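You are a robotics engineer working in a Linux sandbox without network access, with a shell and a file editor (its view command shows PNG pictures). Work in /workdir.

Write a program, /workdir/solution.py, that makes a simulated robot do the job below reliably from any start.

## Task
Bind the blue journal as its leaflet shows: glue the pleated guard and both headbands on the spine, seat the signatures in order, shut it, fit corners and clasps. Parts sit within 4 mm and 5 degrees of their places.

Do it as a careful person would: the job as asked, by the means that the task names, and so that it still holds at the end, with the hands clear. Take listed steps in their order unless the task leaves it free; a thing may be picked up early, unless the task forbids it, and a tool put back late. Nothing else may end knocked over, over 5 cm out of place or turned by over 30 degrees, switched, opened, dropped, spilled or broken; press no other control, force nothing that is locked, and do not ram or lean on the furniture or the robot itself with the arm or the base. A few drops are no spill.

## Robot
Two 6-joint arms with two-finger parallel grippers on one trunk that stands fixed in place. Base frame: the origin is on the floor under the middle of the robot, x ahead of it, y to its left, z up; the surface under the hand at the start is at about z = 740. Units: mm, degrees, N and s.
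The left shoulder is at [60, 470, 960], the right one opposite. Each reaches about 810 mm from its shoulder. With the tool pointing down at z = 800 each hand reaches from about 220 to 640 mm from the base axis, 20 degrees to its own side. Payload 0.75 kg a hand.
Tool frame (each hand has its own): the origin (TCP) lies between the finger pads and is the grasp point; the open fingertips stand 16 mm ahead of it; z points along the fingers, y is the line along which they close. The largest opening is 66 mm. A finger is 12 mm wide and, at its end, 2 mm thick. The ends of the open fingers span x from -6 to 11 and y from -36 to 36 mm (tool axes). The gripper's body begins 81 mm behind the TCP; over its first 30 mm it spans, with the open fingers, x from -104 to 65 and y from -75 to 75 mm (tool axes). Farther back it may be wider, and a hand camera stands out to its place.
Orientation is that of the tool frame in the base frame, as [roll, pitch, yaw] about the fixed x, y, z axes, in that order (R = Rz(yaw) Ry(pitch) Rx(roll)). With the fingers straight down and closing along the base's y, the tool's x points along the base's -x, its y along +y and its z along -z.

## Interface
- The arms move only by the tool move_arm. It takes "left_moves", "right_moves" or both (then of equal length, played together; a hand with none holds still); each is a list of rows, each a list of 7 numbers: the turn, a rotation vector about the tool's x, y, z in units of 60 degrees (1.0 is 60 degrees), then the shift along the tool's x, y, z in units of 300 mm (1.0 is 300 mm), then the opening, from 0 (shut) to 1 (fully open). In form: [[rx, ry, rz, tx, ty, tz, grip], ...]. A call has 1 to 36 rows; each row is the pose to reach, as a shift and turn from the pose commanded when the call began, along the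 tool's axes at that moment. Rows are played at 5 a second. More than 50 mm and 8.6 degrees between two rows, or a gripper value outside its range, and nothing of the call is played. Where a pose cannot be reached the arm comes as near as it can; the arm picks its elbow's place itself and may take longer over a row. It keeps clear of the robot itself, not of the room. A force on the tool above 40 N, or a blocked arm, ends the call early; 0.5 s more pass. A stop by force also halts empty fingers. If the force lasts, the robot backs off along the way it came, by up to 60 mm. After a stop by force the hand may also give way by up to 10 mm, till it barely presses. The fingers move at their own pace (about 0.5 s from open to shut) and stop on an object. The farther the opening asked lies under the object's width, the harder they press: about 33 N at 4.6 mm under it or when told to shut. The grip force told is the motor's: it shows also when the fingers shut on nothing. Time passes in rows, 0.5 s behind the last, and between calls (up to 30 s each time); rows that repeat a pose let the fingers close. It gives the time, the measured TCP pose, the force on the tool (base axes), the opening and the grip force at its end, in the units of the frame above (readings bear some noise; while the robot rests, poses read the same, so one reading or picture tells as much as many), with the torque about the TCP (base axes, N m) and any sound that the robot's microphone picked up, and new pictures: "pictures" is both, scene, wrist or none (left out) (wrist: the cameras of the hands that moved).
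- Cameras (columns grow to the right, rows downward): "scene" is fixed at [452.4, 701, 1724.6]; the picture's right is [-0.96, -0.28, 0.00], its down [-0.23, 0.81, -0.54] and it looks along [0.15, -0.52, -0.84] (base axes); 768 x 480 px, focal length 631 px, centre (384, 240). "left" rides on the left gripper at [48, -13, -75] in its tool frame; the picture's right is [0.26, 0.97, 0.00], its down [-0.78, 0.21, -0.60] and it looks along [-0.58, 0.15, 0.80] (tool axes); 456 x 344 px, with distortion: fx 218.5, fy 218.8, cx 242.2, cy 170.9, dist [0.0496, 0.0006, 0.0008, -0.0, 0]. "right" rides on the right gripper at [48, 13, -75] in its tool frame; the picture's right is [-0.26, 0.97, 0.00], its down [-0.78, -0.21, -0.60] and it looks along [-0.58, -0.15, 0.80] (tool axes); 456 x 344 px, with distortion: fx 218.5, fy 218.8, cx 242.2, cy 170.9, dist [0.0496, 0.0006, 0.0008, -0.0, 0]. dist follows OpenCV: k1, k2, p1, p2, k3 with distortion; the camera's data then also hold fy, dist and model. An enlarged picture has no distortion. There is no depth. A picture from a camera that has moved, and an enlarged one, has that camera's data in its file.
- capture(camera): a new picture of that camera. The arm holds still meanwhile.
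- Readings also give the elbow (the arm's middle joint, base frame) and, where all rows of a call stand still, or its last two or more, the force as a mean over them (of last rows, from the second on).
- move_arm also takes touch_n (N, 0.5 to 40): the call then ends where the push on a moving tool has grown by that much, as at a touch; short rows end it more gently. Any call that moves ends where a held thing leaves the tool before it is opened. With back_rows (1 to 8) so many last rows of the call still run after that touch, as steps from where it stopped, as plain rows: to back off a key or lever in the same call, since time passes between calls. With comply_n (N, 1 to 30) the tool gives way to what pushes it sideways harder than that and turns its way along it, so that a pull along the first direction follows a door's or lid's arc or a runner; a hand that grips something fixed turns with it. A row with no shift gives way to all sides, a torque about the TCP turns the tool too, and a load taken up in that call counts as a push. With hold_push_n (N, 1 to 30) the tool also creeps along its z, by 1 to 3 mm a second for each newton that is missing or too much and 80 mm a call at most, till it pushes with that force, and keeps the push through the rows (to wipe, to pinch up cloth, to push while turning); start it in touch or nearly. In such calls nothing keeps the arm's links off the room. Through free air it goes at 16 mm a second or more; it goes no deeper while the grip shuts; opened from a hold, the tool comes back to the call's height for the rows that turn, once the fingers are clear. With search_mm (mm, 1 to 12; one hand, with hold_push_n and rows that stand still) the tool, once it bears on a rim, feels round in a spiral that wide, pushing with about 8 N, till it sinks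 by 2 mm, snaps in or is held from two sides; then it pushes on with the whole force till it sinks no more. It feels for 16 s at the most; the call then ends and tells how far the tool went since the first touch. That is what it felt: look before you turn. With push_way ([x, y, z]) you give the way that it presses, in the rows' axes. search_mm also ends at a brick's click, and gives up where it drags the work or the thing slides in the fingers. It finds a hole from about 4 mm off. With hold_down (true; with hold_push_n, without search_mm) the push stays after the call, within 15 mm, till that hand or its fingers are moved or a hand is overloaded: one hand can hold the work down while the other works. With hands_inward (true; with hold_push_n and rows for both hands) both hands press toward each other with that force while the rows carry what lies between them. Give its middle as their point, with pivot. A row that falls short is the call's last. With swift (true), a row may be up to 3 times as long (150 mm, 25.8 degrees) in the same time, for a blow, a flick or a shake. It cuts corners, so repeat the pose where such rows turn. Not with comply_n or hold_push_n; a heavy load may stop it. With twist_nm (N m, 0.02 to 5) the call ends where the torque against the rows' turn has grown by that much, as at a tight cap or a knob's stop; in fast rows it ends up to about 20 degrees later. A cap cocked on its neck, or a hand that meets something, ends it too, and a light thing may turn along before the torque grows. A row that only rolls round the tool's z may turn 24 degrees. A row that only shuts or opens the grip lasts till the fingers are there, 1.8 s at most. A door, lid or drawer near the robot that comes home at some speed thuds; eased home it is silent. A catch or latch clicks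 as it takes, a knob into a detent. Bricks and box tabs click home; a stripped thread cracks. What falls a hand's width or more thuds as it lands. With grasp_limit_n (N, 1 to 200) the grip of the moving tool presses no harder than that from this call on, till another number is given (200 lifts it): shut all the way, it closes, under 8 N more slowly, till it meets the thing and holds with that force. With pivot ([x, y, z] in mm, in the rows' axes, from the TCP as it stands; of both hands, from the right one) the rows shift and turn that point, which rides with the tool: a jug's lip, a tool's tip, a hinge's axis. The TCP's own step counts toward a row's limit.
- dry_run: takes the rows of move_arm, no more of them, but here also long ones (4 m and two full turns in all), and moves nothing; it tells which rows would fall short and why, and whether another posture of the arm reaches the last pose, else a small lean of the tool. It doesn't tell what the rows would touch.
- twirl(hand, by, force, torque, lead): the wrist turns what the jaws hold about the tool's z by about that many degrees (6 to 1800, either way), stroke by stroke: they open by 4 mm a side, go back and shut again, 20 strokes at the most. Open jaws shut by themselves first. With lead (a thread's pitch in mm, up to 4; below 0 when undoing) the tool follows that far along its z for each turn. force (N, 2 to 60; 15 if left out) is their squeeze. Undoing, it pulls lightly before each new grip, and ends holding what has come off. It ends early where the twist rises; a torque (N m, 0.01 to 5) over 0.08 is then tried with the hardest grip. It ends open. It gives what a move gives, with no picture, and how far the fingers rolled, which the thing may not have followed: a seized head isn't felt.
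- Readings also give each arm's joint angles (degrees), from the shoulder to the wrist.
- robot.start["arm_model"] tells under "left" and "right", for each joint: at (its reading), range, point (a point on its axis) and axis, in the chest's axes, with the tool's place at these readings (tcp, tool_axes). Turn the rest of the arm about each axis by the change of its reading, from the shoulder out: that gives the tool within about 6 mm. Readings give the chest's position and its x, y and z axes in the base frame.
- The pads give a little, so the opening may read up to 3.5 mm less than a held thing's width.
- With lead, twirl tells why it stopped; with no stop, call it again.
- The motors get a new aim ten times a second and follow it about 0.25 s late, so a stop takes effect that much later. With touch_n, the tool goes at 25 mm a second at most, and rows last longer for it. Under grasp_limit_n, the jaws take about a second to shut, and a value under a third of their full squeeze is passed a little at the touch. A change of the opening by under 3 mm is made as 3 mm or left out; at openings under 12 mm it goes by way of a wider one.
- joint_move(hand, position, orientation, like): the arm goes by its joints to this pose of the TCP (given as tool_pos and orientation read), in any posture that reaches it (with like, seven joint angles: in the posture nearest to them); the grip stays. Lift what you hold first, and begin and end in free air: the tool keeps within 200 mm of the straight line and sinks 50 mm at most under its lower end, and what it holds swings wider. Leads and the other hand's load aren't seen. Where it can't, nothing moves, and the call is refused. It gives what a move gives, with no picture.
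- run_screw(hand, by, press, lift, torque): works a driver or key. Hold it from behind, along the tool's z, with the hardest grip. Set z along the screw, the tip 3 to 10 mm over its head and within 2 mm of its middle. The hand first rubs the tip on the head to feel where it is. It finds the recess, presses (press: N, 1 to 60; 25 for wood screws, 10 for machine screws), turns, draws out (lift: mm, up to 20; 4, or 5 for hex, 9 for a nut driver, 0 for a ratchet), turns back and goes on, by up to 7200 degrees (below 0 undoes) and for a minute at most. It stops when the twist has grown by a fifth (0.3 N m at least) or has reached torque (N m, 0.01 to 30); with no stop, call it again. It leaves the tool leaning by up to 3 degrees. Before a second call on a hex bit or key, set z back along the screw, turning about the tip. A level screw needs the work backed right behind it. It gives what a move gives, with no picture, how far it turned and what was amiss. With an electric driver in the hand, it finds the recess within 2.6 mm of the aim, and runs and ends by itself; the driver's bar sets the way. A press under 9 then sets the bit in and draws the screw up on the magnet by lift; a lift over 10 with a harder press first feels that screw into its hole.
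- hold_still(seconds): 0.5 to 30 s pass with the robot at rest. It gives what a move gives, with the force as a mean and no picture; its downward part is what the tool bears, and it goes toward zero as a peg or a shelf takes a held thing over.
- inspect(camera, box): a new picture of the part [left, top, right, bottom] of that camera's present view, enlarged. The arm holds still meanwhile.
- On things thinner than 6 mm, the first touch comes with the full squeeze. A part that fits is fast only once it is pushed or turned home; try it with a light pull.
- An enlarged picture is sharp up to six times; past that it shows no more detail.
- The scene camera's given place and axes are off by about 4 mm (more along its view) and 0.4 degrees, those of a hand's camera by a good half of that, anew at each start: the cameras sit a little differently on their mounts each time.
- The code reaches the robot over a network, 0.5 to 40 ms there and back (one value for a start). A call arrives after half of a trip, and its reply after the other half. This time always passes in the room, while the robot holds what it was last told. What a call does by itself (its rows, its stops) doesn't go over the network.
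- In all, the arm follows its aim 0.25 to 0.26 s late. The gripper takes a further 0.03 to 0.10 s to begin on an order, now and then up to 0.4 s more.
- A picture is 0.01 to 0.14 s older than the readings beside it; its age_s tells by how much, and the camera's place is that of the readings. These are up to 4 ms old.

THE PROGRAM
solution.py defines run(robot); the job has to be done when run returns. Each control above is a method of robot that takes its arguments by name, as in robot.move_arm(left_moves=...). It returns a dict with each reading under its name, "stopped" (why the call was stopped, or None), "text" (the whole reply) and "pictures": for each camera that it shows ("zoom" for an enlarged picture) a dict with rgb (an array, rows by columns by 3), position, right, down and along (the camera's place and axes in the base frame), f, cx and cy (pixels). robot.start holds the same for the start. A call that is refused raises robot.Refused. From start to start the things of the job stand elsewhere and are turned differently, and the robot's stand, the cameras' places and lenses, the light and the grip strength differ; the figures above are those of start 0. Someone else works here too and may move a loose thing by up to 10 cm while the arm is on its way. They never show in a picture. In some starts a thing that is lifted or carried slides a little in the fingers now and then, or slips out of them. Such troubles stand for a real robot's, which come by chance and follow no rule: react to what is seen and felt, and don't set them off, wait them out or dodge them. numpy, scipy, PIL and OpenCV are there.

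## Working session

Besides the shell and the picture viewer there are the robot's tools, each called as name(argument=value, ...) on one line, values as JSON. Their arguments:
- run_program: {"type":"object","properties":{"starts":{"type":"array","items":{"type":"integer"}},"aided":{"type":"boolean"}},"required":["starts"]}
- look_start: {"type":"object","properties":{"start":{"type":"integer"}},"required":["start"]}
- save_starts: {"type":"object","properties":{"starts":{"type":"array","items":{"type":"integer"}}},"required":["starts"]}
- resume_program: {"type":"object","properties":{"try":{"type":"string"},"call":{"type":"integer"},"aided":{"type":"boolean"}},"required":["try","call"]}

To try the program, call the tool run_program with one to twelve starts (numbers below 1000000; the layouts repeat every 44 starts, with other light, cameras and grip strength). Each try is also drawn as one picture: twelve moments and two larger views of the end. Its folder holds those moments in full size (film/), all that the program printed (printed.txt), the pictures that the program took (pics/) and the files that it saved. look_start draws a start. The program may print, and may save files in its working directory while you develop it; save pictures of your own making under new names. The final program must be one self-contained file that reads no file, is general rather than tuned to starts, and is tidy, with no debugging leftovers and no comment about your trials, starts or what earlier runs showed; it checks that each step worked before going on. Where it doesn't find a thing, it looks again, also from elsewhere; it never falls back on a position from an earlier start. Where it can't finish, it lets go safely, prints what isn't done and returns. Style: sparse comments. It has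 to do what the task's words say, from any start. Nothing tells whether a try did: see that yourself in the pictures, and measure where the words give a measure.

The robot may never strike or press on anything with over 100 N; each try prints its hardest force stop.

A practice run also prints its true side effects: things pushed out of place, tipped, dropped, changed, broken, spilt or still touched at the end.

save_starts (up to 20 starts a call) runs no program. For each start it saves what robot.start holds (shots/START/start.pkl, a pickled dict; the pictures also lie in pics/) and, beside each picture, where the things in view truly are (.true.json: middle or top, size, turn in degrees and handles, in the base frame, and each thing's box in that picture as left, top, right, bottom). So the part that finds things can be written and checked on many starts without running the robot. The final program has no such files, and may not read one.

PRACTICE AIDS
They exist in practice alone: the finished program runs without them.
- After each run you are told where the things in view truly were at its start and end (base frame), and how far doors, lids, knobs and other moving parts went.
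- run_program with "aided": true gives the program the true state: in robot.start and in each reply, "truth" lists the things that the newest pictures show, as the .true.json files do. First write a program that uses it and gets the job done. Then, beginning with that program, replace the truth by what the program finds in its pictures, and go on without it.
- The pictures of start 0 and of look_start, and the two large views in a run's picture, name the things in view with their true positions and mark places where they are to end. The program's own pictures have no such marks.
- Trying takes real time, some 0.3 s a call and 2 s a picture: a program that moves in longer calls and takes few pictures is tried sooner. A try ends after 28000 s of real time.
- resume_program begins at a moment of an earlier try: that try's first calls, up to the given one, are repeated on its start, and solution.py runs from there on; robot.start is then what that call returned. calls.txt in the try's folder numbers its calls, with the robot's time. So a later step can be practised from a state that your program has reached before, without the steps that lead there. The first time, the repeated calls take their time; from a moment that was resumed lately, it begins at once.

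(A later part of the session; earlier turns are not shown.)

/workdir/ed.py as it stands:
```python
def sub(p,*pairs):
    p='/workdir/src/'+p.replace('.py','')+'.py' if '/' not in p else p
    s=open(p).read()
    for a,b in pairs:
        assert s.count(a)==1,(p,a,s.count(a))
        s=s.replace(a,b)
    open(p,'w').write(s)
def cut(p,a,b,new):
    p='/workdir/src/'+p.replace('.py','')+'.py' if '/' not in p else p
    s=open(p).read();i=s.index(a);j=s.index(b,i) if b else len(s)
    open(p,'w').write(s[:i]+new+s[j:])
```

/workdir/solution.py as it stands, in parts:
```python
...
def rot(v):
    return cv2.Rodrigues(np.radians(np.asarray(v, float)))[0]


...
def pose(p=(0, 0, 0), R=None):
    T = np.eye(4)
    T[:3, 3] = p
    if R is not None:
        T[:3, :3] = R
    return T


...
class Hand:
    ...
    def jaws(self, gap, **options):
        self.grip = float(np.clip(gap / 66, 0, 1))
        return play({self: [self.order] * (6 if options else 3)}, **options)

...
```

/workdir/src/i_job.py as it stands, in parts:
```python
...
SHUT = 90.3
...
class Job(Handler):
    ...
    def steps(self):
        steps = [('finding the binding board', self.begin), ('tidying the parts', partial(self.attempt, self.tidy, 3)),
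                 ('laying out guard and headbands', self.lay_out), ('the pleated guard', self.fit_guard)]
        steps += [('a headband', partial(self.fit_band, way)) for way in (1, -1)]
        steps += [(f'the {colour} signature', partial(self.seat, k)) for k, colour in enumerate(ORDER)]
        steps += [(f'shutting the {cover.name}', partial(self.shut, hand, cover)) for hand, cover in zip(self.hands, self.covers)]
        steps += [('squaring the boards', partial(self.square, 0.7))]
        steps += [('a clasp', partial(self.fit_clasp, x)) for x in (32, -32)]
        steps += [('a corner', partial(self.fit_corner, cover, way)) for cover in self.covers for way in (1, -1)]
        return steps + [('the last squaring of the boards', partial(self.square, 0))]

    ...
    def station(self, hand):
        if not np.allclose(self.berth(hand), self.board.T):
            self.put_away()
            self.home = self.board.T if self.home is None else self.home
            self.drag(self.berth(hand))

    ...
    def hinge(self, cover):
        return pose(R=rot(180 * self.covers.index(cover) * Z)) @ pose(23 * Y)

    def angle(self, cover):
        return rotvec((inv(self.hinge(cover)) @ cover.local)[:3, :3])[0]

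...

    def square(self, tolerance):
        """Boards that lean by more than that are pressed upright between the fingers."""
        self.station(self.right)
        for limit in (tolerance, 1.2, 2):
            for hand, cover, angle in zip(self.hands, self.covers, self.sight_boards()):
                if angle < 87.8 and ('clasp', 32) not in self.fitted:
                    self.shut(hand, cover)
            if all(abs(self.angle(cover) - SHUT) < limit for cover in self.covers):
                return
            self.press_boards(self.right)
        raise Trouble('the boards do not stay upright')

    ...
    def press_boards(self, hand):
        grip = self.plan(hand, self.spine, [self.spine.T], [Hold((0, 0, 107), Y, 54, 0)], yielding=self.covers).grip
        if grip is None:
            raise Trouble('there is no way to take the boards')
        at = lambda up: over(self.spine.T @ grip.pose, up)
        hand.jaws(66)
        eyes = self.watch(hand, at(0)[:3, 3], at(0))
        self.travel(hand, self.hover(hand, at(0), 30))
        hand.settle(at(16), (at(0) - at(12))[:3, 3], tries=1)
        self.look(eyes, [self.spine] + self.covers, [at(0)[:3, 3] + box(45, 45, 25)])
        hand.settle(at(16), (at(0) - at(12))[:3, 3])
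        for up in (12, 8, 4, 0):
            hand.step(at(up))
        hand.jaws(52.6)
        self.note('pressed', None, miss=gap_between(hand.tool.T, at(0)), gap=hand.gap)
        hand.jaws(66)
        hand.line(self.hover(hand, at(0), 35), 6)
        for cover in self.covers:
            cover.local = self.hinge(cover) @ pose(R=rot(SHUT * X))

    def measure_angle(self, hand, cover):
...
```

```bash
cd /workdir && cat > e11.py <<'EOF'
from ed import *
sub('src/i_job.py',
("partial(self.square, 0.7)","partial(self.square, 89.4)"),
("partial(self.square, 0))","partial(self.square, 89))"),
('''    def square(self, tolerance):
        """Boards that lean by more than that are pressed upright between the fingers."""
        self.station(self.right)
        for limit in (tolerance, 1.2, 2):
''','''    def square(self, least):
        """Boards that lean outward, under that angle, are pressed upright between the fingers."""
        self.station(self.right)
        for slack in (0, 0.4, 1):
'''),
("if all(abs(self.angle(cover) - SHUT) < limit for cover in self.covers):","if all(self.angle(cover) > least - slack for cover in self.covers):"),
("hand.jaws(52.6)","hand.jaws(54.6)"),
("""            cover.local = self.hinge(cover) @ pose(R=rot(SHUT * X))
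""","""            cover.local = self.hinge(cover) @ pose(R=rot(max(self.angle(cover), SHUT) * X))
"""))
EOF
python3 e11.py && sed -i 's/-81.5,/-79.7,/' t70.py && ./build.sh dbg.py && grep -n "54.6" solution.py; python3 t21.py | head -50
```

```text
2150:        hand.jaws(54.6)
0 [502.  65.] G(54,-179,-17 y-103) h(-51,-311,-18 y173) h(2,-361,-18 y102)
1 [502.  65.] h(-30,-401,-21 y83 T17) h(9,-400,-21 y-99 T18)
2 [502.  15.] G(-166,-76,-17 y-177 T21) h(128,-297,-20 y166 T22) h(8,-249,-18 y59)
3 [552.  15.] G(39,-179,-17 y102) h(-27,-378,-18 y-160) h(19,-260,-18 y-46)
4 [502. 115.] h(-3,-300,-18 y135) h(32,-256,-18 y-148) CLASP(-157,-218,-18 y-27 T8)
5 [452. 115.] G(-158,63,-17 y-1) h(-7,-340,-18 y7) h(119,-308,-18 y67)
6 [452.  65.] h(96,-278,-18 y36) h(144,-295,-26 y102)
7 [502.  65.] h(73,-376,-18 y160) h(28,-270,-18 y-174)
8 [452. 115.] h(-21,-385,-18 y-143) h(116,-310,-18 y-4)
9 [452. 115.] h(142,-263,-30 y-126 T90) h(7,-319,-18 y90)
10 [452. 115.] h(-1,-274,-18 y-160) h(134,-305,-21 y25 T17)
11 [552. 115.] h(141,-311,-30 y122 T90) h(12,-329,-18 y137)
12 [452.  65.] h(36,-257,-18 y-76) h(1,-371,-18 y-116)
13 [452. 115.] h(-12,-320,-18 y-107) h(-83,-249,-18 y-173)
14 [452. 115.] h(-120,-368,-18 y-174) h(-33,-410,-30 y-33 T90)
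15 [502. 115.] G(111,-175,-17 y87) h(78,-271,-18 y-108) h(41,-386,-18 y-112) CLASP(-44,-211,-14 y118)
16 [552. 115.] h(135,-271,-22 y-19 T16) h(136,-319,-22 y-31 T15)
17 [502.  15.] G(-140,-48,-17 y166) h(-158,-316,-18 y-161) h(125,-251,-19 y180 T27) CLASP(28,-193,-14 y164)
18 [552. 115.] h(138,-278,-22 y176 T14) h(39,-406,-30 y152 T90)
19 [452. 115.] h(1,-404,-30 y-166 T90) h(54,-263,-18 y163)
20 [502. 165.] h(-9,-250,-18 y-171) h(140,-318,-30 y64 T90)
21 [452. 115.] h(-176,-331,-22 y163 T15) h(-63,-372,-18 y-4)
22 [452. 165.] h(20,-255,-18 y-84) h(-11,-366,-18 y-176)
23 [552.  65.] G(16,-179,-17 y104) h(-75,-373,-18 y21) h(-25,-383,-18 y99)
24 [552.  15.] h(133,-314,-21 y-175 T17) h(-30,-256,-18 y158)
25 [502.  65.] G(-177,-38,-20 y2 T13) h(-38,-375,-18 y-146) h(-13,-265,-18 y-9) CLASP(-13,-198,-14 y-102) CLASP(-101,-196,-14 y155)
26 [452. 115.] h(118,-277,-18 y-80) h(-11,-325,-18 y55) CLASP(-155,-217,-18 y135 T8)
27 [502. 115.] h(-13,-256,-18 y-107) h(16,-317,-18 y-97)
28 [552.  15.] G(128,-165,-18 y175 T16) h(148,-296,-26 y-92) CLASP(-86,-203,-14 y104)
29 [452. 115.] h(-3,-330,-18 y102) h(-94,-315,-18 y-98)
30 [452. 115.] G(65,-166,-17 y-88) h(-56,-257,-18 y-23)
31 [502.  65.] h(-172,-396,-30 y-50 T90) h(-6,-399,-21 y98 T19)
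```

run_program(starts=[88,90,91,94,97,98,102,103,104,107,113,114], aided=true)

```text
start 88: the program ran to its end; ended at 1535 s after 1316 calls; force stops 0; side effects: none; picture: runs/053_start88/film.png
truly, at the start (base frame, mm): pleated guard middle [556.0, -114.0, 757.0], turned -103.0 degrees; striped headband middle [451.0, -246.0, 756.0], turned 173.0 degrees; striped headband middle [504.0, -296.0, 756.0], turned 102.0 degrees; red tabbed signature middle [492.0, 339.0, 800.0], turned -90.0 degrees; yellow tabbed signature middle [492.0, 263.0, 800.0], turned -90.0 degrees; green tabbed signature middle [492.0, 415.0, 800.0], turned -90.0 degrees; blue tabbed signature middle [492.0, 301.0, 800.0], turned -90.0 degrees; purple tabbed signature middle [492.0, 377.0, 800.0], turned -90.0 degrees; brass corner middle [441.0, -220.0, 776.0], turned -90.0 degrees; brass corner middle [373.0, -220.0, 776.0], turned 90.0 degrees; brass corner middle [441.0, -280.0, 776.0], turned -90.0 degrees; brass corner middle [373.0, -280.0, 776.0], turned 90.0 degrees; brass clasp middle [407.0, -135.0, 760.0], turned -86.0 degrees; brass clasp middle [357.0, -135.0, 760.0], turned -95.0 degrees; case back board middle [502.0, -14.0, 772.0], turned to -0.0 degrees (shut 90.0, open 0.0); case front board middle [502.0, 144.0, 772.0], turned to -0.0 degrees (shut 90.0, open 0.0)
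truly, at the end (base frame, mm): pleated guard middle [505.0, 63.0, 783.0], turned -89.0 degrees; striped headband middle [424.0, 62.0, 782.0], turned -89.0 degrees; red tabbed signature middle [504.0, 78.0, 829.0], turned -89.0 degrees; yellow tabbed signature middle [504.0, 70.0, 829.0], turned -89.0 degrees; green tabbed signature middle [504.0, 63.0, 829.0], turned -89.0 degrees; blue tabbed signature middle [504.0, 56.0, 829.0], turned -89.0 degrees; purple tabbed signature middle [504.0, 49.0, 829.0], turned -89.0 degrees; brass corner middle [429.0, 90.0, 874.0], turned 91.0 degrees; brass corner middle [580.0, 92.0, 874.0], turned -90.0 degrees; brass corner middle [430.0, 41.0, 874.0], turned 90.0 degrees; brass corner middle [580.0, 42.0, 874.0], turned -89.0 degrees; brass clasp middle [472.0, 67.0, 879.0], turned 90.0 degrees; brass clasp middle [537.0, 67.0, 879.0], turned 90.0 degrees; case front board middle [505.0, 90.0, 830.0], turned to 88.4 degrees (shut 90.0, open 0.0); nozzle glue bottle middle [568.0, -272.0, 813.0], turned -90.0 degrees; case back board middle [505.0, 40.0, 830.0], turned to 91.9 degrees (shut 90.0, open 0.0)
truly, parts that move: case back board turns from 90 (shut) to 0 (open) degrees: -0 at the start, -2.2 to 92 on the way, 91.9 at the end; case front board turns from 90 (shut) to 0 (open) degrees: -0 at the start, -0 to 90.3 on the way, 88.4 at the end
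Not done: the headband is not quite in its place; the headband is not quite in its place

start 90: the program ran to its end; ended at 1535 s after 1290 calls; force stops 0; side effects: none; picture: runs/053_start90/film.png
truly, at the start (base frame, mm): pleated guard middle [336.0, -61.0, 757.0], turned -177.0 degrees; striped headband middle [630.0, -282.0, 754.0], turned 166.0 degrees; striped headband middle [510.0, -234.0, 756.0], turned 59.0 degrees; red tabbed signature middle [492.0, 289.0, 800.0], turned -90.0 degrees; yellow tabbed signature middle [492.0, 213.0, 800.0], turned -90.0 degrees; green tabbed signature middle [492.0, 365.0, 800.0], turned -90.0 degrees; blue tabbed signature middle [492.0, 251.0, 800.0], turned -90.0 degrees; purple tabbed signature middle [492.0, 327.0, 800.0], turned -90.0 degrees; brass corner middle [441.0, -270.0, 776.0], turned -90.0 degrees; brass corner middle [373.0, -270.0, 776.0], turned 90.0 degrees; brass corner middle [441.0, -330.0, 776.0], turned -90.0 degrees; brass corner middle [373.0, -330.0, 776.0], turned 90.0 degrees; brass clasp middle [407.0, -185.0, 760.0], turned -86.0 degrees; brass clasp middle [357.0, -185.0, 760.0], turned -95.0 degrees; case back board middle [502.0, -64.0, 772.0], turned to -0.0 degrees (shut 90.0, open 0.0); nozzle glue bottle middle [567.0, -320.0, 813.0], turned -90.0 degrees
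truly, at the end (base frame, mm): pleated guard middle [501.0, 15.0, 783.0], turned 92.0 degrees; striped headband middle [421.0, 14.0, 782.0], turned 92.0 degrees; red tabbed signature middle [500.0, 30.0, 829.0], turned -88.0 degrees; yellow tabbed signature middle [501.0, 24.0, 829.0], turned -88.0 degrees; green tabbed signature middle [501.0, 18.0, 829.0], turned -88.0 degrees; blue tabbed signature middle [501.0, 8.0, 829.0], turned -88.0 degrees; purple tabbed signature middle [502.0, 1.0, 829.0], turned -88.0 degrees; brass corner middle [425.0, 41.0, 874.0], turned 92.0 degrees; brass corner middle [574.0, 45.0, 874.0], turned -88.0 degrees; brass corner middle [426.0, -9.0, 874.0], turned 92.0 degrees; brass corner middle [576.0, -4.0, 874.0], turned -88.0 degrees; brass clasp middle [468.0, 18.0, 879.0], turned 92.0 degrees; brass clasp middle [532.0, 20.0, 879.0], turned 92.0 degrees; nozzle glue bottle middle [568.0, -320.0, 813.0], turned -91.0 degrees; case front board middle [499.0, 42.0, 830.0], turned to 89.0 degrees (shut 90.0, open 0.0); case back board middle [501.0, -8.0, 830.0], turned to 91.5 degrees (shut 90.0, open 0.0)
truly, parts that move: case back board turns from 90 (shut) to 0 (open) degrees: -0 at the start, -0 to 91.5 on the way, 91.5 at the end; case front board turns from 90 (shut) to 0 (open) degrees: -0 at the start, -0 to 91.2 on the way, 89 at the end
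The journal is bound.

start 91: the program ran to its end; ended at 1675 s after 1442 calls; force stops 0; side effects: none; picture: runs/053_start91/film.png
truly, at the start (base frame, mm): pleated guard middle [591.0, -164.0, 757.0], turned 102.0 degrees; striped headband middle [525.0, -363.0, 756.0], turned -160.0 degrees; striped headband middle [571.0, -245.0, 756.0], turned -46.0 degrees; red tabbed signature middle [542.0, 289.0, 800.0], turned -90.0 degrees; yellow tabbed signature middle [542.0, 213.0, 800.0], turned -90.0 degrees; green tabbed signature middle [542.0, 365.0, 800.0], turned -90.0 degrees; blue tabbed signature middle [542.0, 251.0, 800.0], turned -90.0 degrees; purple tabbed signature middle [542.0, 327.0, 800.0], turned -90.0 degrees; brass corner middle [491.0, -270.0, 776.0], turned -90.0 degrees; brass corner middle [423.0, -270.0, 776.0], turned 90.0 degrees; brass corner middle [491.0, -330.0, 776.0], turned -90.0 degrees; brass corner middle [423.0, -330.0, 776.0], turned 90.0 degrees; brass clasp middle [457.0, -185.0, 760.0], turned -86.0 degrees; brass clasp middle [407.0, -185.0, 760.0], turned -95.0 degrees; case back board middle [552.0, -64.0, 772.0], turned to -0.0 degrees (shut 90.0, open 0.0); blue journal case middle [552.0, 15.0, 772.0], turned -90.0 degrees
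truly, at the end (base frame, mm): pleated guard middle [554.0, 14.0, 783.0], turned -90.0 degrees; striped headband middle [474.0, 14.0, 782.0], turned 90.0 degrees; red tabbed signature middle [554.0, 30.0, 829.0], turned -90.0 degrees; yellow tabbed signature middle [553.0, 21.0, 829.0], turned -90.0 degrees; green tabbed signature middle [553.0, 14.0, 829.0], turned -90.0 degrees; blue tabbed signature middle [554.0, 7.0, 829.0], turned -90.0 degrees; purple tabbed signature middle [553.0, -1.0, 829.0], turned -90.0 degrees; brass corner middle [479.0, 40.0, 874.0], turned 90.0 degrees; brass corner middle [628.0, 39.0, 874.0], turned -90.0 degrees; brass corner middle [628.0, -10.0, 874.0], turned -89.0 degrees; brass corner middle [478.0, -11.0, 874.0], turned 91.0 degrees; brass clasp middle [586.0, 15.0, 879.0], turned 91.0 degrees; brass clasp middle [521.0, 15.0, 879.0], turned 90.0 degrees; case front board middle [554.0, 39.0, 830.0], turned to 89.3 degrees (shut 90.0, open 0.0)
truly, parts that move: case back board turns from 90 (shut) to 0 (open) degrees: -0 at the start, -0 to 91.4 on the way, 90.5 at the end; case front board turns from 90 (shut) to 0 (open) degrees: -0 at the start, -0 to 89.8 on the way, 89.3 at the end
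The journal is bound.

start 94: the program ran to its end; ended at 1693 s after 1457 calls; force stops 0; side effects: none; picture: runs/053_start94/film.png
truly, at the start (base frame, mm): pleated guard middle [477.0, -120.0, 757.0], turned -88.0 degrees; striped headband middle [548.0, -213.0, 756.0], turned 36.0 degrees; striped headband middle [596.0, -230.0, 748.0], turned 102.0 degrees; red tabbed signature middle [442.0, 339.0, 800.0], turned -90.0 degrees; yellow tabbed signature middle [442.0, 263.0, 800.0], turned -90.0 degrees; green tabbed signature middle [442.0, 415.0, 800.0], turned -90.0 degrees; blue tabbed signature middle [442.0, 301.0, 800.0], turned -90.0 degrees; purple tabbed signature middle [442.0, 377.0, 800.0], turned -90.0 degrees; brass corner middle [391.0, -220.0, 776.0], turned -90.0 degrees; brass corner middle [323.0, -220.0, 776.0], turned 90.0 degrees; brass corner middle [391.0, -280.0, 776.0], turned -90.0 degrees; brass corner middle [323.0, -280.0, 776.0], turned 90.0 degrees; brass clasp middle [357.0, -135.0, 760.0], turned -86.0 degrees; brass clasp middle [307.0, -135.0, 760.0], turned -95.0 degrees; case back board middle [452.0, -14.0, 772.0], turned to -0.0 degrees (shut 90.0, open 0.0); nozzle glue bottle middle [517.0, -270.0, 813.0], turned -90.0 degrees
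truly, at the end (base frame, mm): pleated guard middle [461.0, 68.0, 785.0], turned -91.0 degrees; striped headband middle [380.0, 69.0, 782.0], turned 89.0 degrees; red tabbed signature middle [461.0, 82.0, 831.0], turned -92.0 degrees; yellow tabbed signature middle [461.0, 75.0, 831.0], turned -91.0 degrees; green tabbed signature middle [461.0, 68.0, 831.0], turned -91.0 degrees; blue tabbed signature middle [461.0, 61.0, 831.0], turned -91.0 degrees; purple tabbed signature middle [460.0, 53.0, 831.0], turned -91.0 degrees; brass corner middle [317.0, 69.0, 752.0], turned 48.0 degrees; brass corner middle [536.0, 90.0, 874.0], turned -92.0 degrees; brass corner middle [535.0, 43.0, 874.0], turned -92.0 degrees; brass corner middle [380.0, 46.0, 874.0], turned 87.0 degrees; brass clasp middle [422.0, 70.0, 879.0], turned 86.0 degrees; brass clasp middle [485.0, 69.0, 879.0], turned 93.0 degrees; nozzle glue bottle middle [517.0, -270.0, 813.0], turned -90.0 degrees; case front board middle [461.0, 92.0, 830.0], turned to 90.7 degrees (shut 90.0, open 0.0); case back board middle [460.0, 44.0, 830.0], turned to 90.9 degrees (shut 90.0, open 0.0)
truly, parts that move: case back board turns from 90 (shut) to 0 (open) degrees: -0 at the start, -0 to 92 on the way, 90.9 at the end; case front board turns from 90 (shut) to 0 (open) degrees: -0 at the start, -0 to 92 on the way, 90.7 at the end
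The journal is bound.

start 97: the program ran to its end; ended at 1742 s after 1467 calls; force stops 0; side effects: none; picture: runs/053_start97/film.png
truly, at the start (base frame, mm): pleated guard middle [477.0, -70.0, 757.0], turned -88.0 degrees; striped headband middle [594.0, -148.0, 744.0], turned -126.0 degrees; striped headband middle [459.0, -204.0, 756.0], turned 90.0 degrees; red tabbed signature middle [442.0, 389.0, 800.0], turned -90.0 degrees; yellow tabbed signature middle [442.0, 313.0, 800.0], turned -90.0 degrees; green tabbed signature middle [442.0, 465.0, 800.0], turned -90.0 degrees; blue tabbed signature middle [442.0, 351.0, 800.0], turned -90.0 degrees; purple tabbed signature middle [442.0, 427.0, 800.0], turned -90.0 degrees; brass corner middle [391.0, -170.0, 776.0], turned -90.0 degrees; brass corner middle [323.0, -170.0, 776.0], turned 90.0 degrees; brass corner middle [391.0, -230.0, 776.0], turned -90.0 degrees; brass corner middle [323.0, -230.0, 776.0], turned 90.0 degrees; brass clasp middle [357.0, -85.0, 760.0], turned -86.0 degrees; brass clasp middle [307.0, -85.0, 760.0], turned -95.0 degrees; case front board middle [452.0, 194.0, 772.0], turned to -0.0 degrees (shut 90.0, open 0.0); blue journal case middle [452.0, 115.0, 772.0], turned -90.0 degrees
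truly, at the end (base frame, mm): pleated guard middle [455.0, 117.0, 783.0], turned -90.0 degrees; striped headband middle [373.0, 119.0, 782.0], turned -90.0 degrees; red tabbed signature middle [454.0, 131.0, 829.0], turned -90.0 degrees; yellow tabbed signature middle [454.0, 124.0, 829.0], turned -90.0 degrees; green tabbed signature middle [454.0, 118.0, 829.0], turned -90.0 degrees; blue tabbed signature middle [454.0, 112.0, 829.0], turned -90.0 degrees; purple tabbed signature middle [455.0, 105.0, 829.0], turned -90.0 degrees; brass corner middle [377.0, 144.0, 874.0], turned 90.0 degrees; brass corner middle [527.0, 145.0, 874.0], turned -89.0 degrees; brass corner middle [528.0, 96.0, 874.0], turned -89.0 degrees; brass corner middle [378.0, 95.0, 874.0], turned 91.0 degrees; brass clasp middle [485.0, 122.0, 879.0], turned 91.0 degrees; brass clasp middle [420.0, 120.0, 879.0], turned 90.0 degrees; nozzle glue bottle middle [519.0, -220.0, 813.0], turned -90.0 degrees; black collar middle [545.0, -465.0, 746.0], turned -90.0 degrees; case front board middle [453.0, 144.0, 830.0], turned to 88.9 degrees (shut 90.0, open 0.0)
truly, parts that move: case front board turns from 90 (shut) to 0 (open) degrees: -0 at the start, -0 to 90.1 on the way, 88.9 at the end; case back board turns from 90 (shut) to 0 (open) degrees: -0 at the start, -0.1 to 91.8 on the way, 91.6 at the end
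Not done: the headband is not quite in its place

start 98: the program ran to its end; ended at 1778 s after 1665 calls; force stops 0; side effects: none; picture: runs/053_start98/film.png
truly, at the start (base frame, mm): pleated guard middle [477.0, -70.0, 757.0], turned -88.0 degrees; striped headband middle [451.0, -159.0, 756.0], turned -160.0 degrees; striped headband middle [586.0, -190.0, 753.0], turned 25.0 degrees; red tabbed signature middle [442.0, 389.0, 800.0], turned -90.0 degrees; yellow tabbed signature middle [442.0, 313.0, 800.0], turned -90.0 degrees; green tabbed signature middle [442.0, 465.0, 800.0], turned -90.0 degrees; blue tabbed signature middle [442.0, 351.0, 800.0], turned -90.0 degrees; purple tabbed signature middle [442.0, 427.0, 800.0], turned -90.0 degrees; brass corner middle [391.0, -170.0, 776.0], turned -90.0 degrees; brass corner middle [323.0, -170.0, 776.0], turned 90.0 degrees; brass corner middle [391.0, -230.0, 776.0], turned -90.0 degrees; brass corner middle [323.0, -230.0, 776.0], turned 90.0 degrees; brass clasp middle [357.0, -85.0, 760.0], turned -86.0 degrees; brass clasp middle [307.0, -85.0, 760.0], turned -95.0 degrees; nozzle glue bottle middle [517.0, -220.0, 813.0], turned -90.0 degrees; case back board middle [452.0, 36.0, 772.0], turned to -0.0 degrees (shut 90.0, open 0.0)
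truly, at the end (base frame, mm): pleated guard middle [452.0, 115.0, 783.0], turned -89.0 degrees; striped headband middle [371.0, 114.0, 782.0], turned 91.0 degrees; red tabbed signature middle [452.0, 130.0, 829.0], turned -89.0 degrees; yellow tabbed signature middle [452.0, 121.0, 829.0], turned -89.0 degrees; green tabbed signature middle [451.0, 115.0, 829.0], turned -89.0 degrees; blue tabbed signature middle [451.0, 107.0, 829.0], turned -89.0 degrees; purple tabbed signature middle [451.0, 100.0, 829.0], turned -89.0 degrees; brass corner middle [377.0, 135.0, 874.0], turned 91.0 degrees; brass corner middle [526.0, 137.0, 874.0], turned -89.0 degrees; brass corner middle [392.0, -231.0, 776.0], turned -90.0 degrees; brass corner middle [376.0, 86.0, 874.0], turned 91.0 degrees; brass clasp middle [483.0, 112.0, 879.0], turned 91.0 degrees; brass clasp middle [419.0, 111.0, 879.0], turned 91.0 degrees; case front board middle [451.0, 138.0, 830.0], turned to 92.0 degrees (shut 90.0, open 0.0); nozzle glue bottle middle [517.0, -221.0, 813.0], turned -90.0 degrees; case back board middle [452.0, 88.0, 830.0], turned to 88.2 degrees (shut 90.0, open 0.0)
truly, parts that move: case back board turns from 90 (shut) to 0 (open) degrees: -0 at the start, -0 to 91 on the way, 88.2 at the end; case front board turns from 90 (shut) to 0 (open) degrees: -0 at the start, -0 to 92 on the way, 92 at the end
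Not done: a corner; the last squaring of the boards

start 102: the program ran to its end; ended at 1427 s after 1203 calls; force stops 0; side effects: none; picture: runs/053_start102/film.png
truly, at the start (base frame, mm): pleated guard middle [477.0, -70.0, 757.0], turned -88.0 degrees; striped headband middle [332.0, -253.0, 756.0], turned -174.0 degrees; striped headband middle [419.0, -295.0, 744.0], turned -33.0 degrees; red tabbed signature middle [442.0, 389.0, 800.0], turned -90.0 degrees; yellow tabbed signature middle [442.0, 313.0, 800.0], turned -90.0 degrees; green tabbed signature middle [442.0, 465.0, 800.0], turned -90.0 degrees; blue tabbed signature middle [442.0, 351.0, 800.0], turned -90.0 degrees; purple tabbed signature middle [442.0, 427.0, 800.0], turned -90.0 degrees; brass corner middle [391.0, -170.0, 776.0], turned -90.0 degrees; brass corner middle [323.0, -170.0, 776.0], turned 90.0 degrees; brass corner middle [391.0, -230.0, 776.0], turned -90.0 degrees; brass corner middle [323.0, -230.0, 776.0], turned 90.0 degrees; brass clasp middle [357.0, -85.0, 760.0], turned -86.0 degrees; brass clasp middle [307.0, -85.0, 760.0], turned -95.0 degrees; case back board middle [452.0, 36.0, 772.0], turned to -0.0 degrees (shut 90.0, open 0.0); blue journal case middle [452.0, 115.0, 772.0], turned -90.0 degrees
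truly, at the end (base frame, mm): pleated guard middle [452.0, 111.0, 783.0], turned -89.0 degrees; striped headband middle [372.0, 110.0, 782.0], turned 92.0 degrees; red tabbed signature middle [451.0, 123.0, 829.0], turned -89.0 degrees; yellow tabbed signature middle [451.0, 116.0, 829.0], turned -89.0 degrees; green tabbed signature middle [451.0, 109.0, 829.0], turned -89.0 degrees; blue tabbed signature middle [452.0, 102.0, 829.0], turned -89.0 degrees; purple tabbed signature middle [451.0, 95.0, 829.0], turned -89.0 degrees; brass corner middle [375.0, 134.0, 874.0], turned 92.0 degrees; brass corner middle [525.0, 139.0, 874.0], turned -88.0 degrees; brass corner middle [527.0, 88.0, 874.0], turned -88.0 degrees; brass corner middle [376.0, 84.0, 874.0], turned 92.0 degrees; brass clasp middle [419.0, 110.0, 879.0], turned 91.0 degrees; brass clasp middle [482.0, 112.0, 879.0], turned 92.0 degrees; nozzle glue bottle middle [519.0, -220.0, 813.0], turned -90.0 degrees; case front board middle [450.0, 136.0, 830.0], turned to 90.3 degrees (shut 90.0, open 0.0); case back board middle [452.0, 86.0, 830.0], turned to 89.7 degrees (shut 90.0, open 0.0)
truly, parts that move: case back board turns from 90 (shut) to 0 (open) degrees: -0 at the start, -5.9 to 90.5 on the way, 89.7 at the end; case front board turns from 90 (shut) to 0 (open) degrees: -0 at the start, -0 to 90.7 on the way, 90.3 at the end
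Not done: the headband is not quite in its place

start 103: the program ran to its end; ended at 1573 s after 1310 calls; force stops 0; side effects: none; picture: runs/053_start103/film.png
truly, at the start (base frame, mm): pleated guard middle [613.0, -60.0, 757.0], turned 87.0 degrees; striped headband middle [580.0, -156.0, 756.0], turned -108.0 degrees; striped headband middle [543.0, -271.0, 756.0], turned -112.0 degrees; red tabbed signature middle [492.0, 389.0, 800.0], turned -90.0 degrees; yellow tabbed signature middle [492.0, 313.0, 800.0], turned -90.0 degrees; green tabbed signature middle [492.0, 465.0, 800.0], turned -90.0 degrees; blue tabbed signature middle [492.0, 351.0, 800.0], turned -90.0 degrees; purple tabbed signature middle [492.0, 427.0, 800.0], turned -90.0 degrees; brass corner middle [441.0, -170.0, 776.0], turned -90.0 degrees; brass corner middle [373.0, -170.0, 776.0], turned 90.0 degrees; brass corner middle [441.0, -230.0, 776.0], turned -90.0 degrees; brass corner middle [373.0, -230.0, 776.0], turned 90.0 degrees; brass clasp middle [407.0, -85.0, 760.0], turned -86.0 degrees; brass clasp middle [458.0, -96.0, 760.0], turned 118.0 degrees; case back board middle [502.0, 36.0, 772.0], turned to -0.0 degrees (shut 90.0, open 0.0); case front board middle [502.0, 194.0, 772.0], turned to -0.0 degrees (shut 90.0, open 0.0)
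truly, at the end (base frame, mm): striped headband middle [424.0, 115.0, 782.0], turned 89.0 degrees; red tabbed signature middle [505.0, 131.0, 829.0], turned -89.0 degrees; yellow tabbed signature middle [504.0, 124.0, 829.0], turned -89.0 degrees; green tabbed signature middle [504.0, 117.0, 829.0], turned -89.0 degrees; blue tabbed signature middle [504.0, 110.0, 829.0], turned -89.0 degrees; purple tabbed signature middle [505.0, 103.0, 829.0], turned -89.0 degrees; brass corner middle [579.0, 143.0, 874.0], turned -90.0 degrees; brass corner middle [429.0, 142.0, 874.0], turned 91.0 degrees; brass corner middle [430.0, 93.0, 874.0], turned 91.0 degrees; brass corner middle [579.0, 95.0, 874.0], turned -89.0 degrees; brass clasp middle [536.0, 120.0, 879.0], turned 91.0 degrees; brass clasp middle [472.0, 118.0, 879.0], turned -89.0 degrees; case front board middle [504.0, 142.0, 830.0], turned to 89.7 degrees (shut 90.0, open 0.0); case back board middle [505.0, 93.0, 830.0], turned to 91.1 degrees (shut 90.0, open 0.0); blue journal case middle [505.0, 117.0, 772.0], turned -89.0 degrees; binding board middle [485.0, 116.0, 767.0], turned -90.0 degrees
truly, parts that move: case back board turns from 90 (shut) to 0 (open) degrees: -0 at the start, -0 to 91.3 on the way, 91.1 at the end; case front board turns from 90 (shut) to 0 (open) degrees: -0 at the start, -0 to 90.2 on the way, 89.7 at the end
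The journal is bound.

start 104: the program ran to its end; ended at 1686 s after 1434 calls; force stops 0; side effects: none; picture: runs/053_start104/film.png
truly, at the start (base frame, mm): pleated guard middle [577.0, -70.0, 757.0], turned -88.0 degrees; striped headband middle [687.0, -156.0, 752.0], turned -19.0 degrees; striped headband middle [688.0, -204.0, 752.0], turned -31.0 degrees; red tabbed signature middle [542.0, 389.0, 800.0], turned -90.0 degrees; yellow tabbed signature middle [542.0, 313.0, 800.0], turned -90.0 degrees; green tabbed signature middle [542.0, 465.0, 800.0], turned -90.0 degrees; blue tabbed signature middle [542.0, 351.0, 800.0], turned -90.0 degrees; purple tabbed signature middle [542.0, 427.0, 800.0], turned -90.0 degrees; brass corner middle [491.0, -170.0, 776.0], turned -90.0 degrees; brass corner middle [423.0, -170.0, 776.0], turned 90.0 degrees; brass corner middle [491.0, -230.0, 776.0], turned -90.0 degrees; brass corner middle [423.0, -230.0, 776.0], turned 90.0 degrees; brass clasp middle [457.0, -85.0, 760.0], turned -86.0 degrees; brass clasp middle [407.0, -85.0, 760.0], turned -95.0 degrees; case back board middle [552.0, 36.0, 772.0], turned to -0.0 degrees (shut 90.0, open 0.0); blue journal case middle [552.0, 115.0, 772.0], turned -90.0 degrees
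truly, at the end (base frame, mm): yellow tabbed signature middle [555.0, 129.0, 829.0], turned -89.0 degrees; green tabbed signature middle [555.0, 122.0, 829.0], turned -89.0 degrees; blue tabbed signature middle [555.0, 113.0, 829.0], turned -89.0 degrees; purple tabbed signature middle [556.0, 106.0, 829.0], turned -89.0 degrees; brass corner middle [480.0, 141.0, 874.0], turned 91.0 degrees; brass corner middle [629.0, 145.0, 874.0], turned -89.0 degrees; brass corner middle [481.0, 95.0, 874.0], turned 91.0 degrees; brass corner middle [630.0, 99.0, 874.0], turned -88.0 degrees; brass clasp middle [523.0, 120.0, 879.0], turned 91.0 degrees; brass clasp middle [587.0, 120.0, 879.0], turned 92.0 degrees; case front board middle [555.0, 145.0, 830.0], turned to 91.6 degrees (shut 90.0, open 0.0); nozzle glue bottle middle [619.0, -216.0, 813.0], turned -90.0 degrees; case back board middle [556.0, 97.0, 830.0], turned to 90.3 degrees (shut 90.0, open 0.0); binding board middle [535.0, 119.0, 767.0], turned -90.0 degrees
truly, parts that move: case back board turns from 90 (shut) to 0 (open) degrees: -0 at the start, -0 to 91.2 on the way, 90.3 at the end; case front board turns from 90 (shut) to 0 (open) degrees: -0 at the start, -0 to 92 on the way, 91.6 at the end
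Not done: the headband is not quite in its place

start 107: the program ran to its end; ended at 1460 s after 1235 calls; force stops 0; side effects: none; picture: runs/053_start107/film.png
truly, at the start (base frame, mm): pleated guard middle [477.0, -70.0, 757.0], turned -88.0 degrees; striped headband middle [453.0, -289.0, 744.0], turned -166.0 degrees; striped headband middle [506.0, -148.0, 756.0], turned 163.0 degrees; red tabbed signature middle [442.0, 389.0, 800.0], turned -90.0 degrees; yellow tabbed signature middle [442.0, 313.0, 800.0], turned -90.0 degrees; green tabbed signature middle [442.0, 465.0, 800.0], turned -90.0 degrees; blue tabbed signature middle [442.0, 351.0, 800.0], turned -90.0 degrees; purple tabbed signature middle [442.0, 427.0, 800.0], turned -90.0 degrees; brass corner middle [391.0, -170.0, 776.0], turned -90.0 degrees; brass corner middle [323.0, -170.0, 776.0], turned 90.0 degrees; brass corner middle [391.0, -230.0, 776.0], turned -90.0 degrees; brass corner middle [323.0, -230.0, 776.0], turned 90.0 degrees; brass clasp middle [357.0, -85.0, 760.0], turned -86.0 degrees; brass clasp middle [307.0, -85.0, 760.0], turned -95.0 degrees; case back board middle [452.0, 36.0, 772.0], turned to -0.0 degrees (shut 90.0, open 0.0); blue journal case middle [452.0, 115.0, 772.0], turned -90.0 degrees
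truly, at the end (base frame, mm): pleated guard middle [454.0, 115.0, 783.0], turned -90.0 degrees; striped headband middle [373.0, 117.0, 782.0], turned -89.0 degrees; red tabbed signature middle [454.0, 132.0, 829.0], turned -90.0 degrees; yellow tabbed signature middle [453.0, 125.0, 829.0], turned -90.0 degrees; green tabbed signature middle [454.0, 118.0, 829.0], turned -90.0 degrees; blue tabbed signature middle [453.0, 108.0, 829.0], turned -90.0 degrees; purple tabbed signature middle [453.0, 101.0, 829.0], turned -90.0 degrees; brass corner middle [378.0, 141.0, 874.0], turned 91.0 degrees; brass corner middle [528.0, 143.0, 874.0], turned -89.0 degrees; brass corner middle [379.0, 92.0, 874.0], turned 91.0 degrees; brass corner middle [529.0, 94.0, 874.0], turned -89.0 degrees; brass clasp middle [421.0, 118.0, 879.0], turned 91.0 degrees; brass clasp middle [485.0, 118.0, 879.0], turned 91.0 degrees; nozzle glue bottle middle [520.0, -220.0, 813.0], turned -90.0 degrees; case front board middle [453.0, 143.0, 830.0], turned to 90.1 degrees (shut 90.0, open 0.0); case back board middle [454.0, 93.0, 830.0], turned to 90.1 degrees (shut 90.0, open 0.0)
truly, parts that move: case back board turns from 90 (shut) to 0 (open) degrees: -0 at the start, -0 to 90.7 on the way, 90.1 at the end; case front board turns from 90 (shut) to 0 (open) degrees: -0 at the start, -0 to 90.9 on the way, 90.1 at the end
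The journal is bound.

start 113: the program ran to its end; ended at 1506 s after 1244 calls; force stops 0; side effects: none; picture: runs/053_start113/film.png
truly, at the start (base frame, mm): pleated guard middle [325.0, 27.0, 754.0], turned 2.0 degrees; striped headband middle [464.0, -310.0, 756.0], turned -146.0 degrees; striped headband middle [489.0, -200.0, 756.0], turned -9.0 degrees; red tabbed signature middle [492.0, 339.0, 800.0], turned -90.0 degrees; yellow tabbed signature middle [492.0, 263.0, 800.0], turned -90.0 degrees; green tabbed signature middle [492.0, 415.0, 800.0], turned -90.0 degrees; blue tabbed signature middle [492.0, 301.0, 800.0], turned -90.0 degrees; purple tabbed signature middle [492.0, 377.0, 800.0], turned -90.0 degrees; brass corner middle [441.0, -220.0, 776.0], turned -90.0 degrees; brass corner middle [373.0, -220.0, 776.0], turned 90.0 degrees; brass corner middle [441.0, -280.0, 776.0], turned -90.0 degrees; brass corner middle [373.0, -280.0, 776.0], turned 90.0 degrees; brass clasp middle [489.0, -133.0, 760.0], turned -102.0 degrees; brass clasp middle [401.0, -131.0, 760.0], turned 155.0 degrees; case back board middle [502.0, -14.0, 772.0], turned to -0.0 degrees (shut 90.0, open 0.0); blue journal case middle [502.0, 65.0, 772.0], turned -90.0 degrees
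truly, at the end (base frame, mm): pleated guard middle [503.0, 64.0, 783.0], turned -89.0 degrees; striped headband middle [424.0, 64.0, 782.0], turned -89.0 degrees; red tabbed signature middle [502.0, 81.0, 829.0], turned -89.0 degrees; yellow tabbed signature middle [503.0, 74.0, 829.0], turned -89.0 degrees; green tabbed signature middle [503.0, 67.0, 829.0], turned -89.0 degrees; blue tabbed signature middle [504.0, 59.0, 829.0], turned -89.0 degrees; purple tabbed signature middle [504.0, 50.0, 829.0], turned -89.0 degrees; brass corner middle [427.0, 90.0, 874.0], turned 92.0 degrees; brass corner middle [577.0, 94.0, 874.0], turned -89.0 degrees; brass corner middle [428.0, 40.0, 874.0], turned 91.0 degrees; brass corner middle [578.0, 43.0, 874.0], turned -89.0 degrees; brass clasp middle [470.0, 66.0, 879.0], turned -89.0 degrees; brass clasp middle [534.0, 68.0, 879.0], turned -89.0 degrees; nozzle glue bottle middle [569.0, -270.0, 813.0], turned -90.0 degrees; case front board middle [502.0, 91.0, 830.0], turned to 89.5 degrees (shut 90.0, open 0.0); case back board middle [503.0, 41.0, 830.0], turned to 90.5 degrees (shut 90.0, open 0.0)
truly, parts that move: case back board turns from 90 (shut) to 0 (open) degrees: -0 at the start, -0 to 90.8 on the way, 90.5 at the end; case front board turns from 90 (shut) to 0 (open) degrees: -0 at the start, -0 to 90.3 on the way, 89.5 at the end
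Not done: the headband is not quite in its place

start 114: the program ran to its end; ended at 1434 s after 1236 calls; force stops 0; side effects: none; picture: runs/053_start114/film.png
truly, at the start (base frame, mm): pleated guard middle [477.0, -70.0, 757.0], turned -88.0 degrees; striped headband middle [570.0, -162.0, 756.0], turned -80.0 degrees; striped headband middle [441.0, -210.0, 756.0], turned 55.0 degrees; red tabbed signature middle [442.0, 389.0, 800.0], turned -90.0 degrees; yellow tabbed signature middle [442.0, 313.0, 800.0], turned -90.0 degrees; green tabbed signature middle [442.0, 465.0, 800.0], turned -90.0 degrees; blue tabbed signature middle [442.0, 351.0, 800.0], turned -90.0 degrees; purple tabbed signature middle [442.0, 427.0, 800.0], turned -90.0 degrees; brass corner middle [391.0, -170.0, 776.0], turned -90.0 degrees; brass corner middle [323.0, -170.0, 776.0], turned 90.0 degrees; brass corner middle [391.0, -230.0, 776.0], turned -90.0 degrees; brass corner middle [323.0, -230.0, 776.0], turned 90.0 degrees; brass clasp middle [357.0, -85.0, 760.0], turned -86.0 degrees; brass clasp middle [297.0, -102.0, 756.0], turned 135.0 degrees; case back board middle [452.0, 36.0, 772.0], turned to -0.0 degrees (shut 90.0, open 0.0); case front board middle [452.0, 194.0, 772.0], turned to -0.0 degrees (shut 90.0, open 0.0)
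truly, at the end (base frame, mm): pleated guard middle [450.0, 121.0, 783.0], turned -87.0 degrees; striped headband middle [369.0, 117.0, 782.0], turned -87.0 degrees; yellow tabbed signature middle [449.0, 128.0, 829.0], turned -87.0 degrees; green tabbed signature middle [449.0, 121.0, 829.0], turned -87.0 degrees; blue tabbed signature middle [450.0, 115.0, 829.0], turned -87.0 degrees; purple tabbed signature middle [451.0, 109.0, 829.0], turned -87.0 degrees; brass corner middle [376.0, 95.0, 874.0], turned 93.0 degrees; brass corner middle [373.0, 144.0, 874.0], turned 93.0 degrees; brass corner middle [526.0, 102.0, 874.0], turned -87.0 degrees; brass clasp middle [481.0, 126.0, 879.0], turned 93.0 degrees; brass clasp middle [417.0, 121.0, 879.0], turned -87.0 degrees; nozzle glue bottle middle [519.0, -217.0, 813.0], turned -90.0 degrees; case front board middle [448.0, 147.0, 830.0], turned to 89.0 degrees (shut 90.0, open 0.0); case back board middle [451.0, 98.0, 830.0], turned to 91.2 degrees (shut 90.0, open 0.0); blue journal case middle [450.0, 121.0, 772.0], turned -87.0 degrees; binding board middle [433.0, 117.0, 767.0], turned -90.0 degrees
truly, parts that move: case back board turns from 90 (shut) to 0 (open) degrees: -0 at the start, -0 to 91.2 on the way, 91.2 at the end; case front board turns from 90 (shut) to 0 (open) degrees: -0 at the start, -0 to 90.1 on the way, 89 at the end
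The journal is bound.
```

```bash
cd /workdir; python3 t70.py 053; for s in 88 97 102 104 113; do echo "== $s"; ./lg $s 'fitted what=headband|what=headband|letgo|  down' 200 | sed -n 1,12p | grep -v "take\|plan"; done
```

```text
053_start102 G 1.0,-1.0 z9 B(out) -0.7,0.4 1.3,-1.4 cov 90.3 89.7 | S .3,-3.4T3 .1,-3.2T3 -.1,-3.0T3 .7,-2.8T3 -.5,-2.6T3 | C -.0,-1.0 -1.0,-.9 | K max 2.1 n4 z[100, 105]
053_start103 G .3,-.0 z9 B(out) -0.4,-0.8 1.0,-1.2 cov 89.7 91.1 | S .5,-.4 -.6,-.2 -.7,.0 -.7,.2 .2,.4 | C -.6,2.7 -.7,1.3 | K max 1.7 n4 z[100, 105]
053_start104 G -.5,-1.0 z9 B(out) 0.8,0.3 -0.1,0.7 cov 91.6 90.3 | S -.1,.6T2 -.3,.8T2 -.5,1.0T2 -.7,-.8 .1,-.6 | C -.5,-.1 -.5,-1.9 | K max 2.4 n4 z[100, 105]
053_start107 G .5,-3.0 z9 B(out) 0.8,-0.1 cov 90.1 90.1 | S .7,-.4T3 -.4,-.2T3 .5,-.0T3 -.6,-2.8 -.7,-2.6 | C -.5,.4 -.5,-.4 | K max 0.9 n4 z[100, 105]
053_start113 G .5,-2.0 z9 B(out) -1.2,-0.3 cov 89.5 90.5 | S -.2,.6T3 .7,.8T3 .5,1.0T3 1.3,.2T3 1.2,-1.6 | C -.5,.7 -.5,1.3 | K max 2.2 n4 z[100, 105]
053_start114 G .0,.0 z9 B(out) 0.4,-0.1 1.4,0.2 cov 89.0 91.2 | S -.2,1.6T3 -.6,-.2 -1.0,.1 -.3,1.2T1 .4,2.4T3 | C -.8,3.4 -1.0,1.7 | K max 4.0 n4 z[100, 105]
053_start88 G .0,.0 z9 B(out) 1.3,-0.2 cov 88.4 91.9 | S -.9,.6 -.9,-.2 -1.0,.0 -1.1,.2 -1.1,.4 | C -1.0,4.3 .0,3.7 | K max 4.0 n4 z[100, 105]
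053_start90 G .5,-1.0 z9 B(out) 0.8,-0.4 -0.2,0.4 cov 89.0 91.5 | S -.1,-.4 .7,.8T1 .6,2.0T3 .3,-.8 1.0,-.6 | C -.4,3.0 -.4,3.1 | K max 3.0 n4 z[100, 105]
053_start91 G .0,1.0 z9 B(out) 0.3,1.0 0.3,1.0 cov 89.3 | S .0,2.6T2 -1.0,.8 -1.0,1.0 .0,1.2 -1.0,.4 | C .0,2.0 -1.0,2.0 | K max 2.7 n4 z[100, 105]
053_start94 G .5,.0 z11 B(out) 0.8,-0.6 0.8,0.6 cov 90.7 90.9 | S .2,-.4 .4,-.2 .5,.0 .6,.2 -.2,-.6 | C -6.5,1.2 -7.5,1.5 | K max 72.5 n4 z[-22, 100, 105]
053_start97 G 1.8,-1.0 z9 B(out) 2.1,0.3 0.5,1.7 cov 88.9 | S .9,-1.4 .9,-1.2 .8,-.0T1 .8,1.2T3 1.7,1.4T3 | C -.2,3.7 -1.2,2.3 | K max 2.8 n4 z[100, 105]
053_start98 G .5,-.0 z9 B(out) 1.8,-0.8 0.8,-0.2 cov 92.0 88.2 | S .6,.6T2 .6,-1.2 -.5,.0 -.6,-.8 -.6,-.6 | C -.5,-3.3 -.5,-3.7 | K max 321.3 n4 z[2, 100, 105]
== 88
  down 8:-0.5,-0.3,-0.7 5:0,0.1,-0.5 3:0.1,-0.4,-0.5 0:-0.1,-0.5,0.3 -2:-0.4,-0.8,1.6
  lower miss=[-0.4 -0.8 -0.4 0 0.2 -0.1] what=headband est=[407.1 -259.5 755.5][0 0.2] true=[408.0 -261.0 756.0]y-120T0
  GONE share=0.14 n=115.50 what=headband est=[335.6 -309.9 755.9][0 0] true=[337.0 -311.0 756.0]y173T0
  down -41:0,0.5,0 -24:0.3,-0.4,0 -8:-0.3,0,0.1 8:-0.3,0.5,-0.8 24:-1.5,-0.1,-0.1 40:1.0,-0.1,-0.6 57:-0.5,-0.2,0.5 73:0.4,-0.4,-1.1
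== 97
  down 8:0,-0.2,0.3 5:-0.2,-0.2,-0.2 3:-0.6,0.1,-0.1 0:-1.0,-0.6,-0.4 -2:-0.9,-0.6,2.0
  lower miss=[-0.9 -0.6 0 -0.2 0.1 0.3] what=headband est=[375.1 -268.6 755.9][-0.2 0.1] true=[376.0 -270.0 756.0]y91T0
== 102
  down 7:0.2,0.1,0.1 4:-0.1,0.5,0.4 1:2.1,1.0,2.4 -2:1.8,0.7,1.9
  lower miss=[1.8 0.7 -0.1 0.3 -0.2 0] what=headband est=[480.1 -153.0 756.2][8.9 4.8] true=[474.0 -154.0 757.0]y31T11
  down -41:0.2,-0.9,-0.7 -24:-0.6,0.4,-0.9 -8:0.1,-0.6,-0.2 8:-0.7,-0.3,-0.5 24:-0.7,0.5,-1.1 40:-0.7,-0.3,0.1 57:0.2,0.5,-0.1 73:0.4,-0.3,-0.8
  down -57:-0.4,-0.9,-0.1 -40:-0.3,-0.2,-0.5 -24:-0.3,0.1,0.2 -8:-0.2,-0.2,-1.1 8:-0.1,-0.8,-0.3 24:0.3,0.1,-0.7 41:-0.6,-0.3,-0.3 57:-0.3,-0.3,-1.0
  down 37:0.5,-0.7,0.4 34:0.6,-0.1,0.4 31:0.1,-0.2,-0.1 28:0,-0.1,-0.5 25:-0.3,-0.2,-0.3 22:-0.2,-0.4,0.0 19:-0.8,-0.4,-1.0 16:0.6,-0.2,0.3 13:0.3,-0.6,0 10:0.8,0.5,0.1 7:-0.2,0.1,-0.1 4:0,0.2,0.4 1:0
== 104
  down 8:-0.3,-0.6,-0.4 5:-0.2,-0.4,0.2 3:-0.2,-0.7,-0.4 0:0.4,-0.1,0.4 -2:0.6,0,0.7
  lower miss=[0.6 0 -1.3 0.1 0.1 -0.2] what=headband est=[443.6 -330.5 754.5][0.1 0.1] true=[435.0 -324.0 756.0]y-61T0
== 113
  down 8:0.0,0.4,0.6 5:0.0,0.4,0.0 3:0.1,0.2,0.0 0:0.6,0.1,0.3 -2:0.4,-0.1,1.3
  down 8:-0.8,0.4,-0.7 5:-1.0,0.2,0 3:-0.8,0.4,0.7 0:-1.1,0.1,-0.1 -2:-0.5,0.3,2.3
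  lower miss=[-0.5 0.3 0.3 0 -0.1 0] what=headband est=[491.4 -259.7 756.2][0 -0.1] true=[488.0 -255.0 756.0]y120T0
  GONE share=0.13 n=112.50 what=headband est=[353.9 -374.8 755.9][0 0] true=[351.0 -371.0 756.0]y-146T0
```

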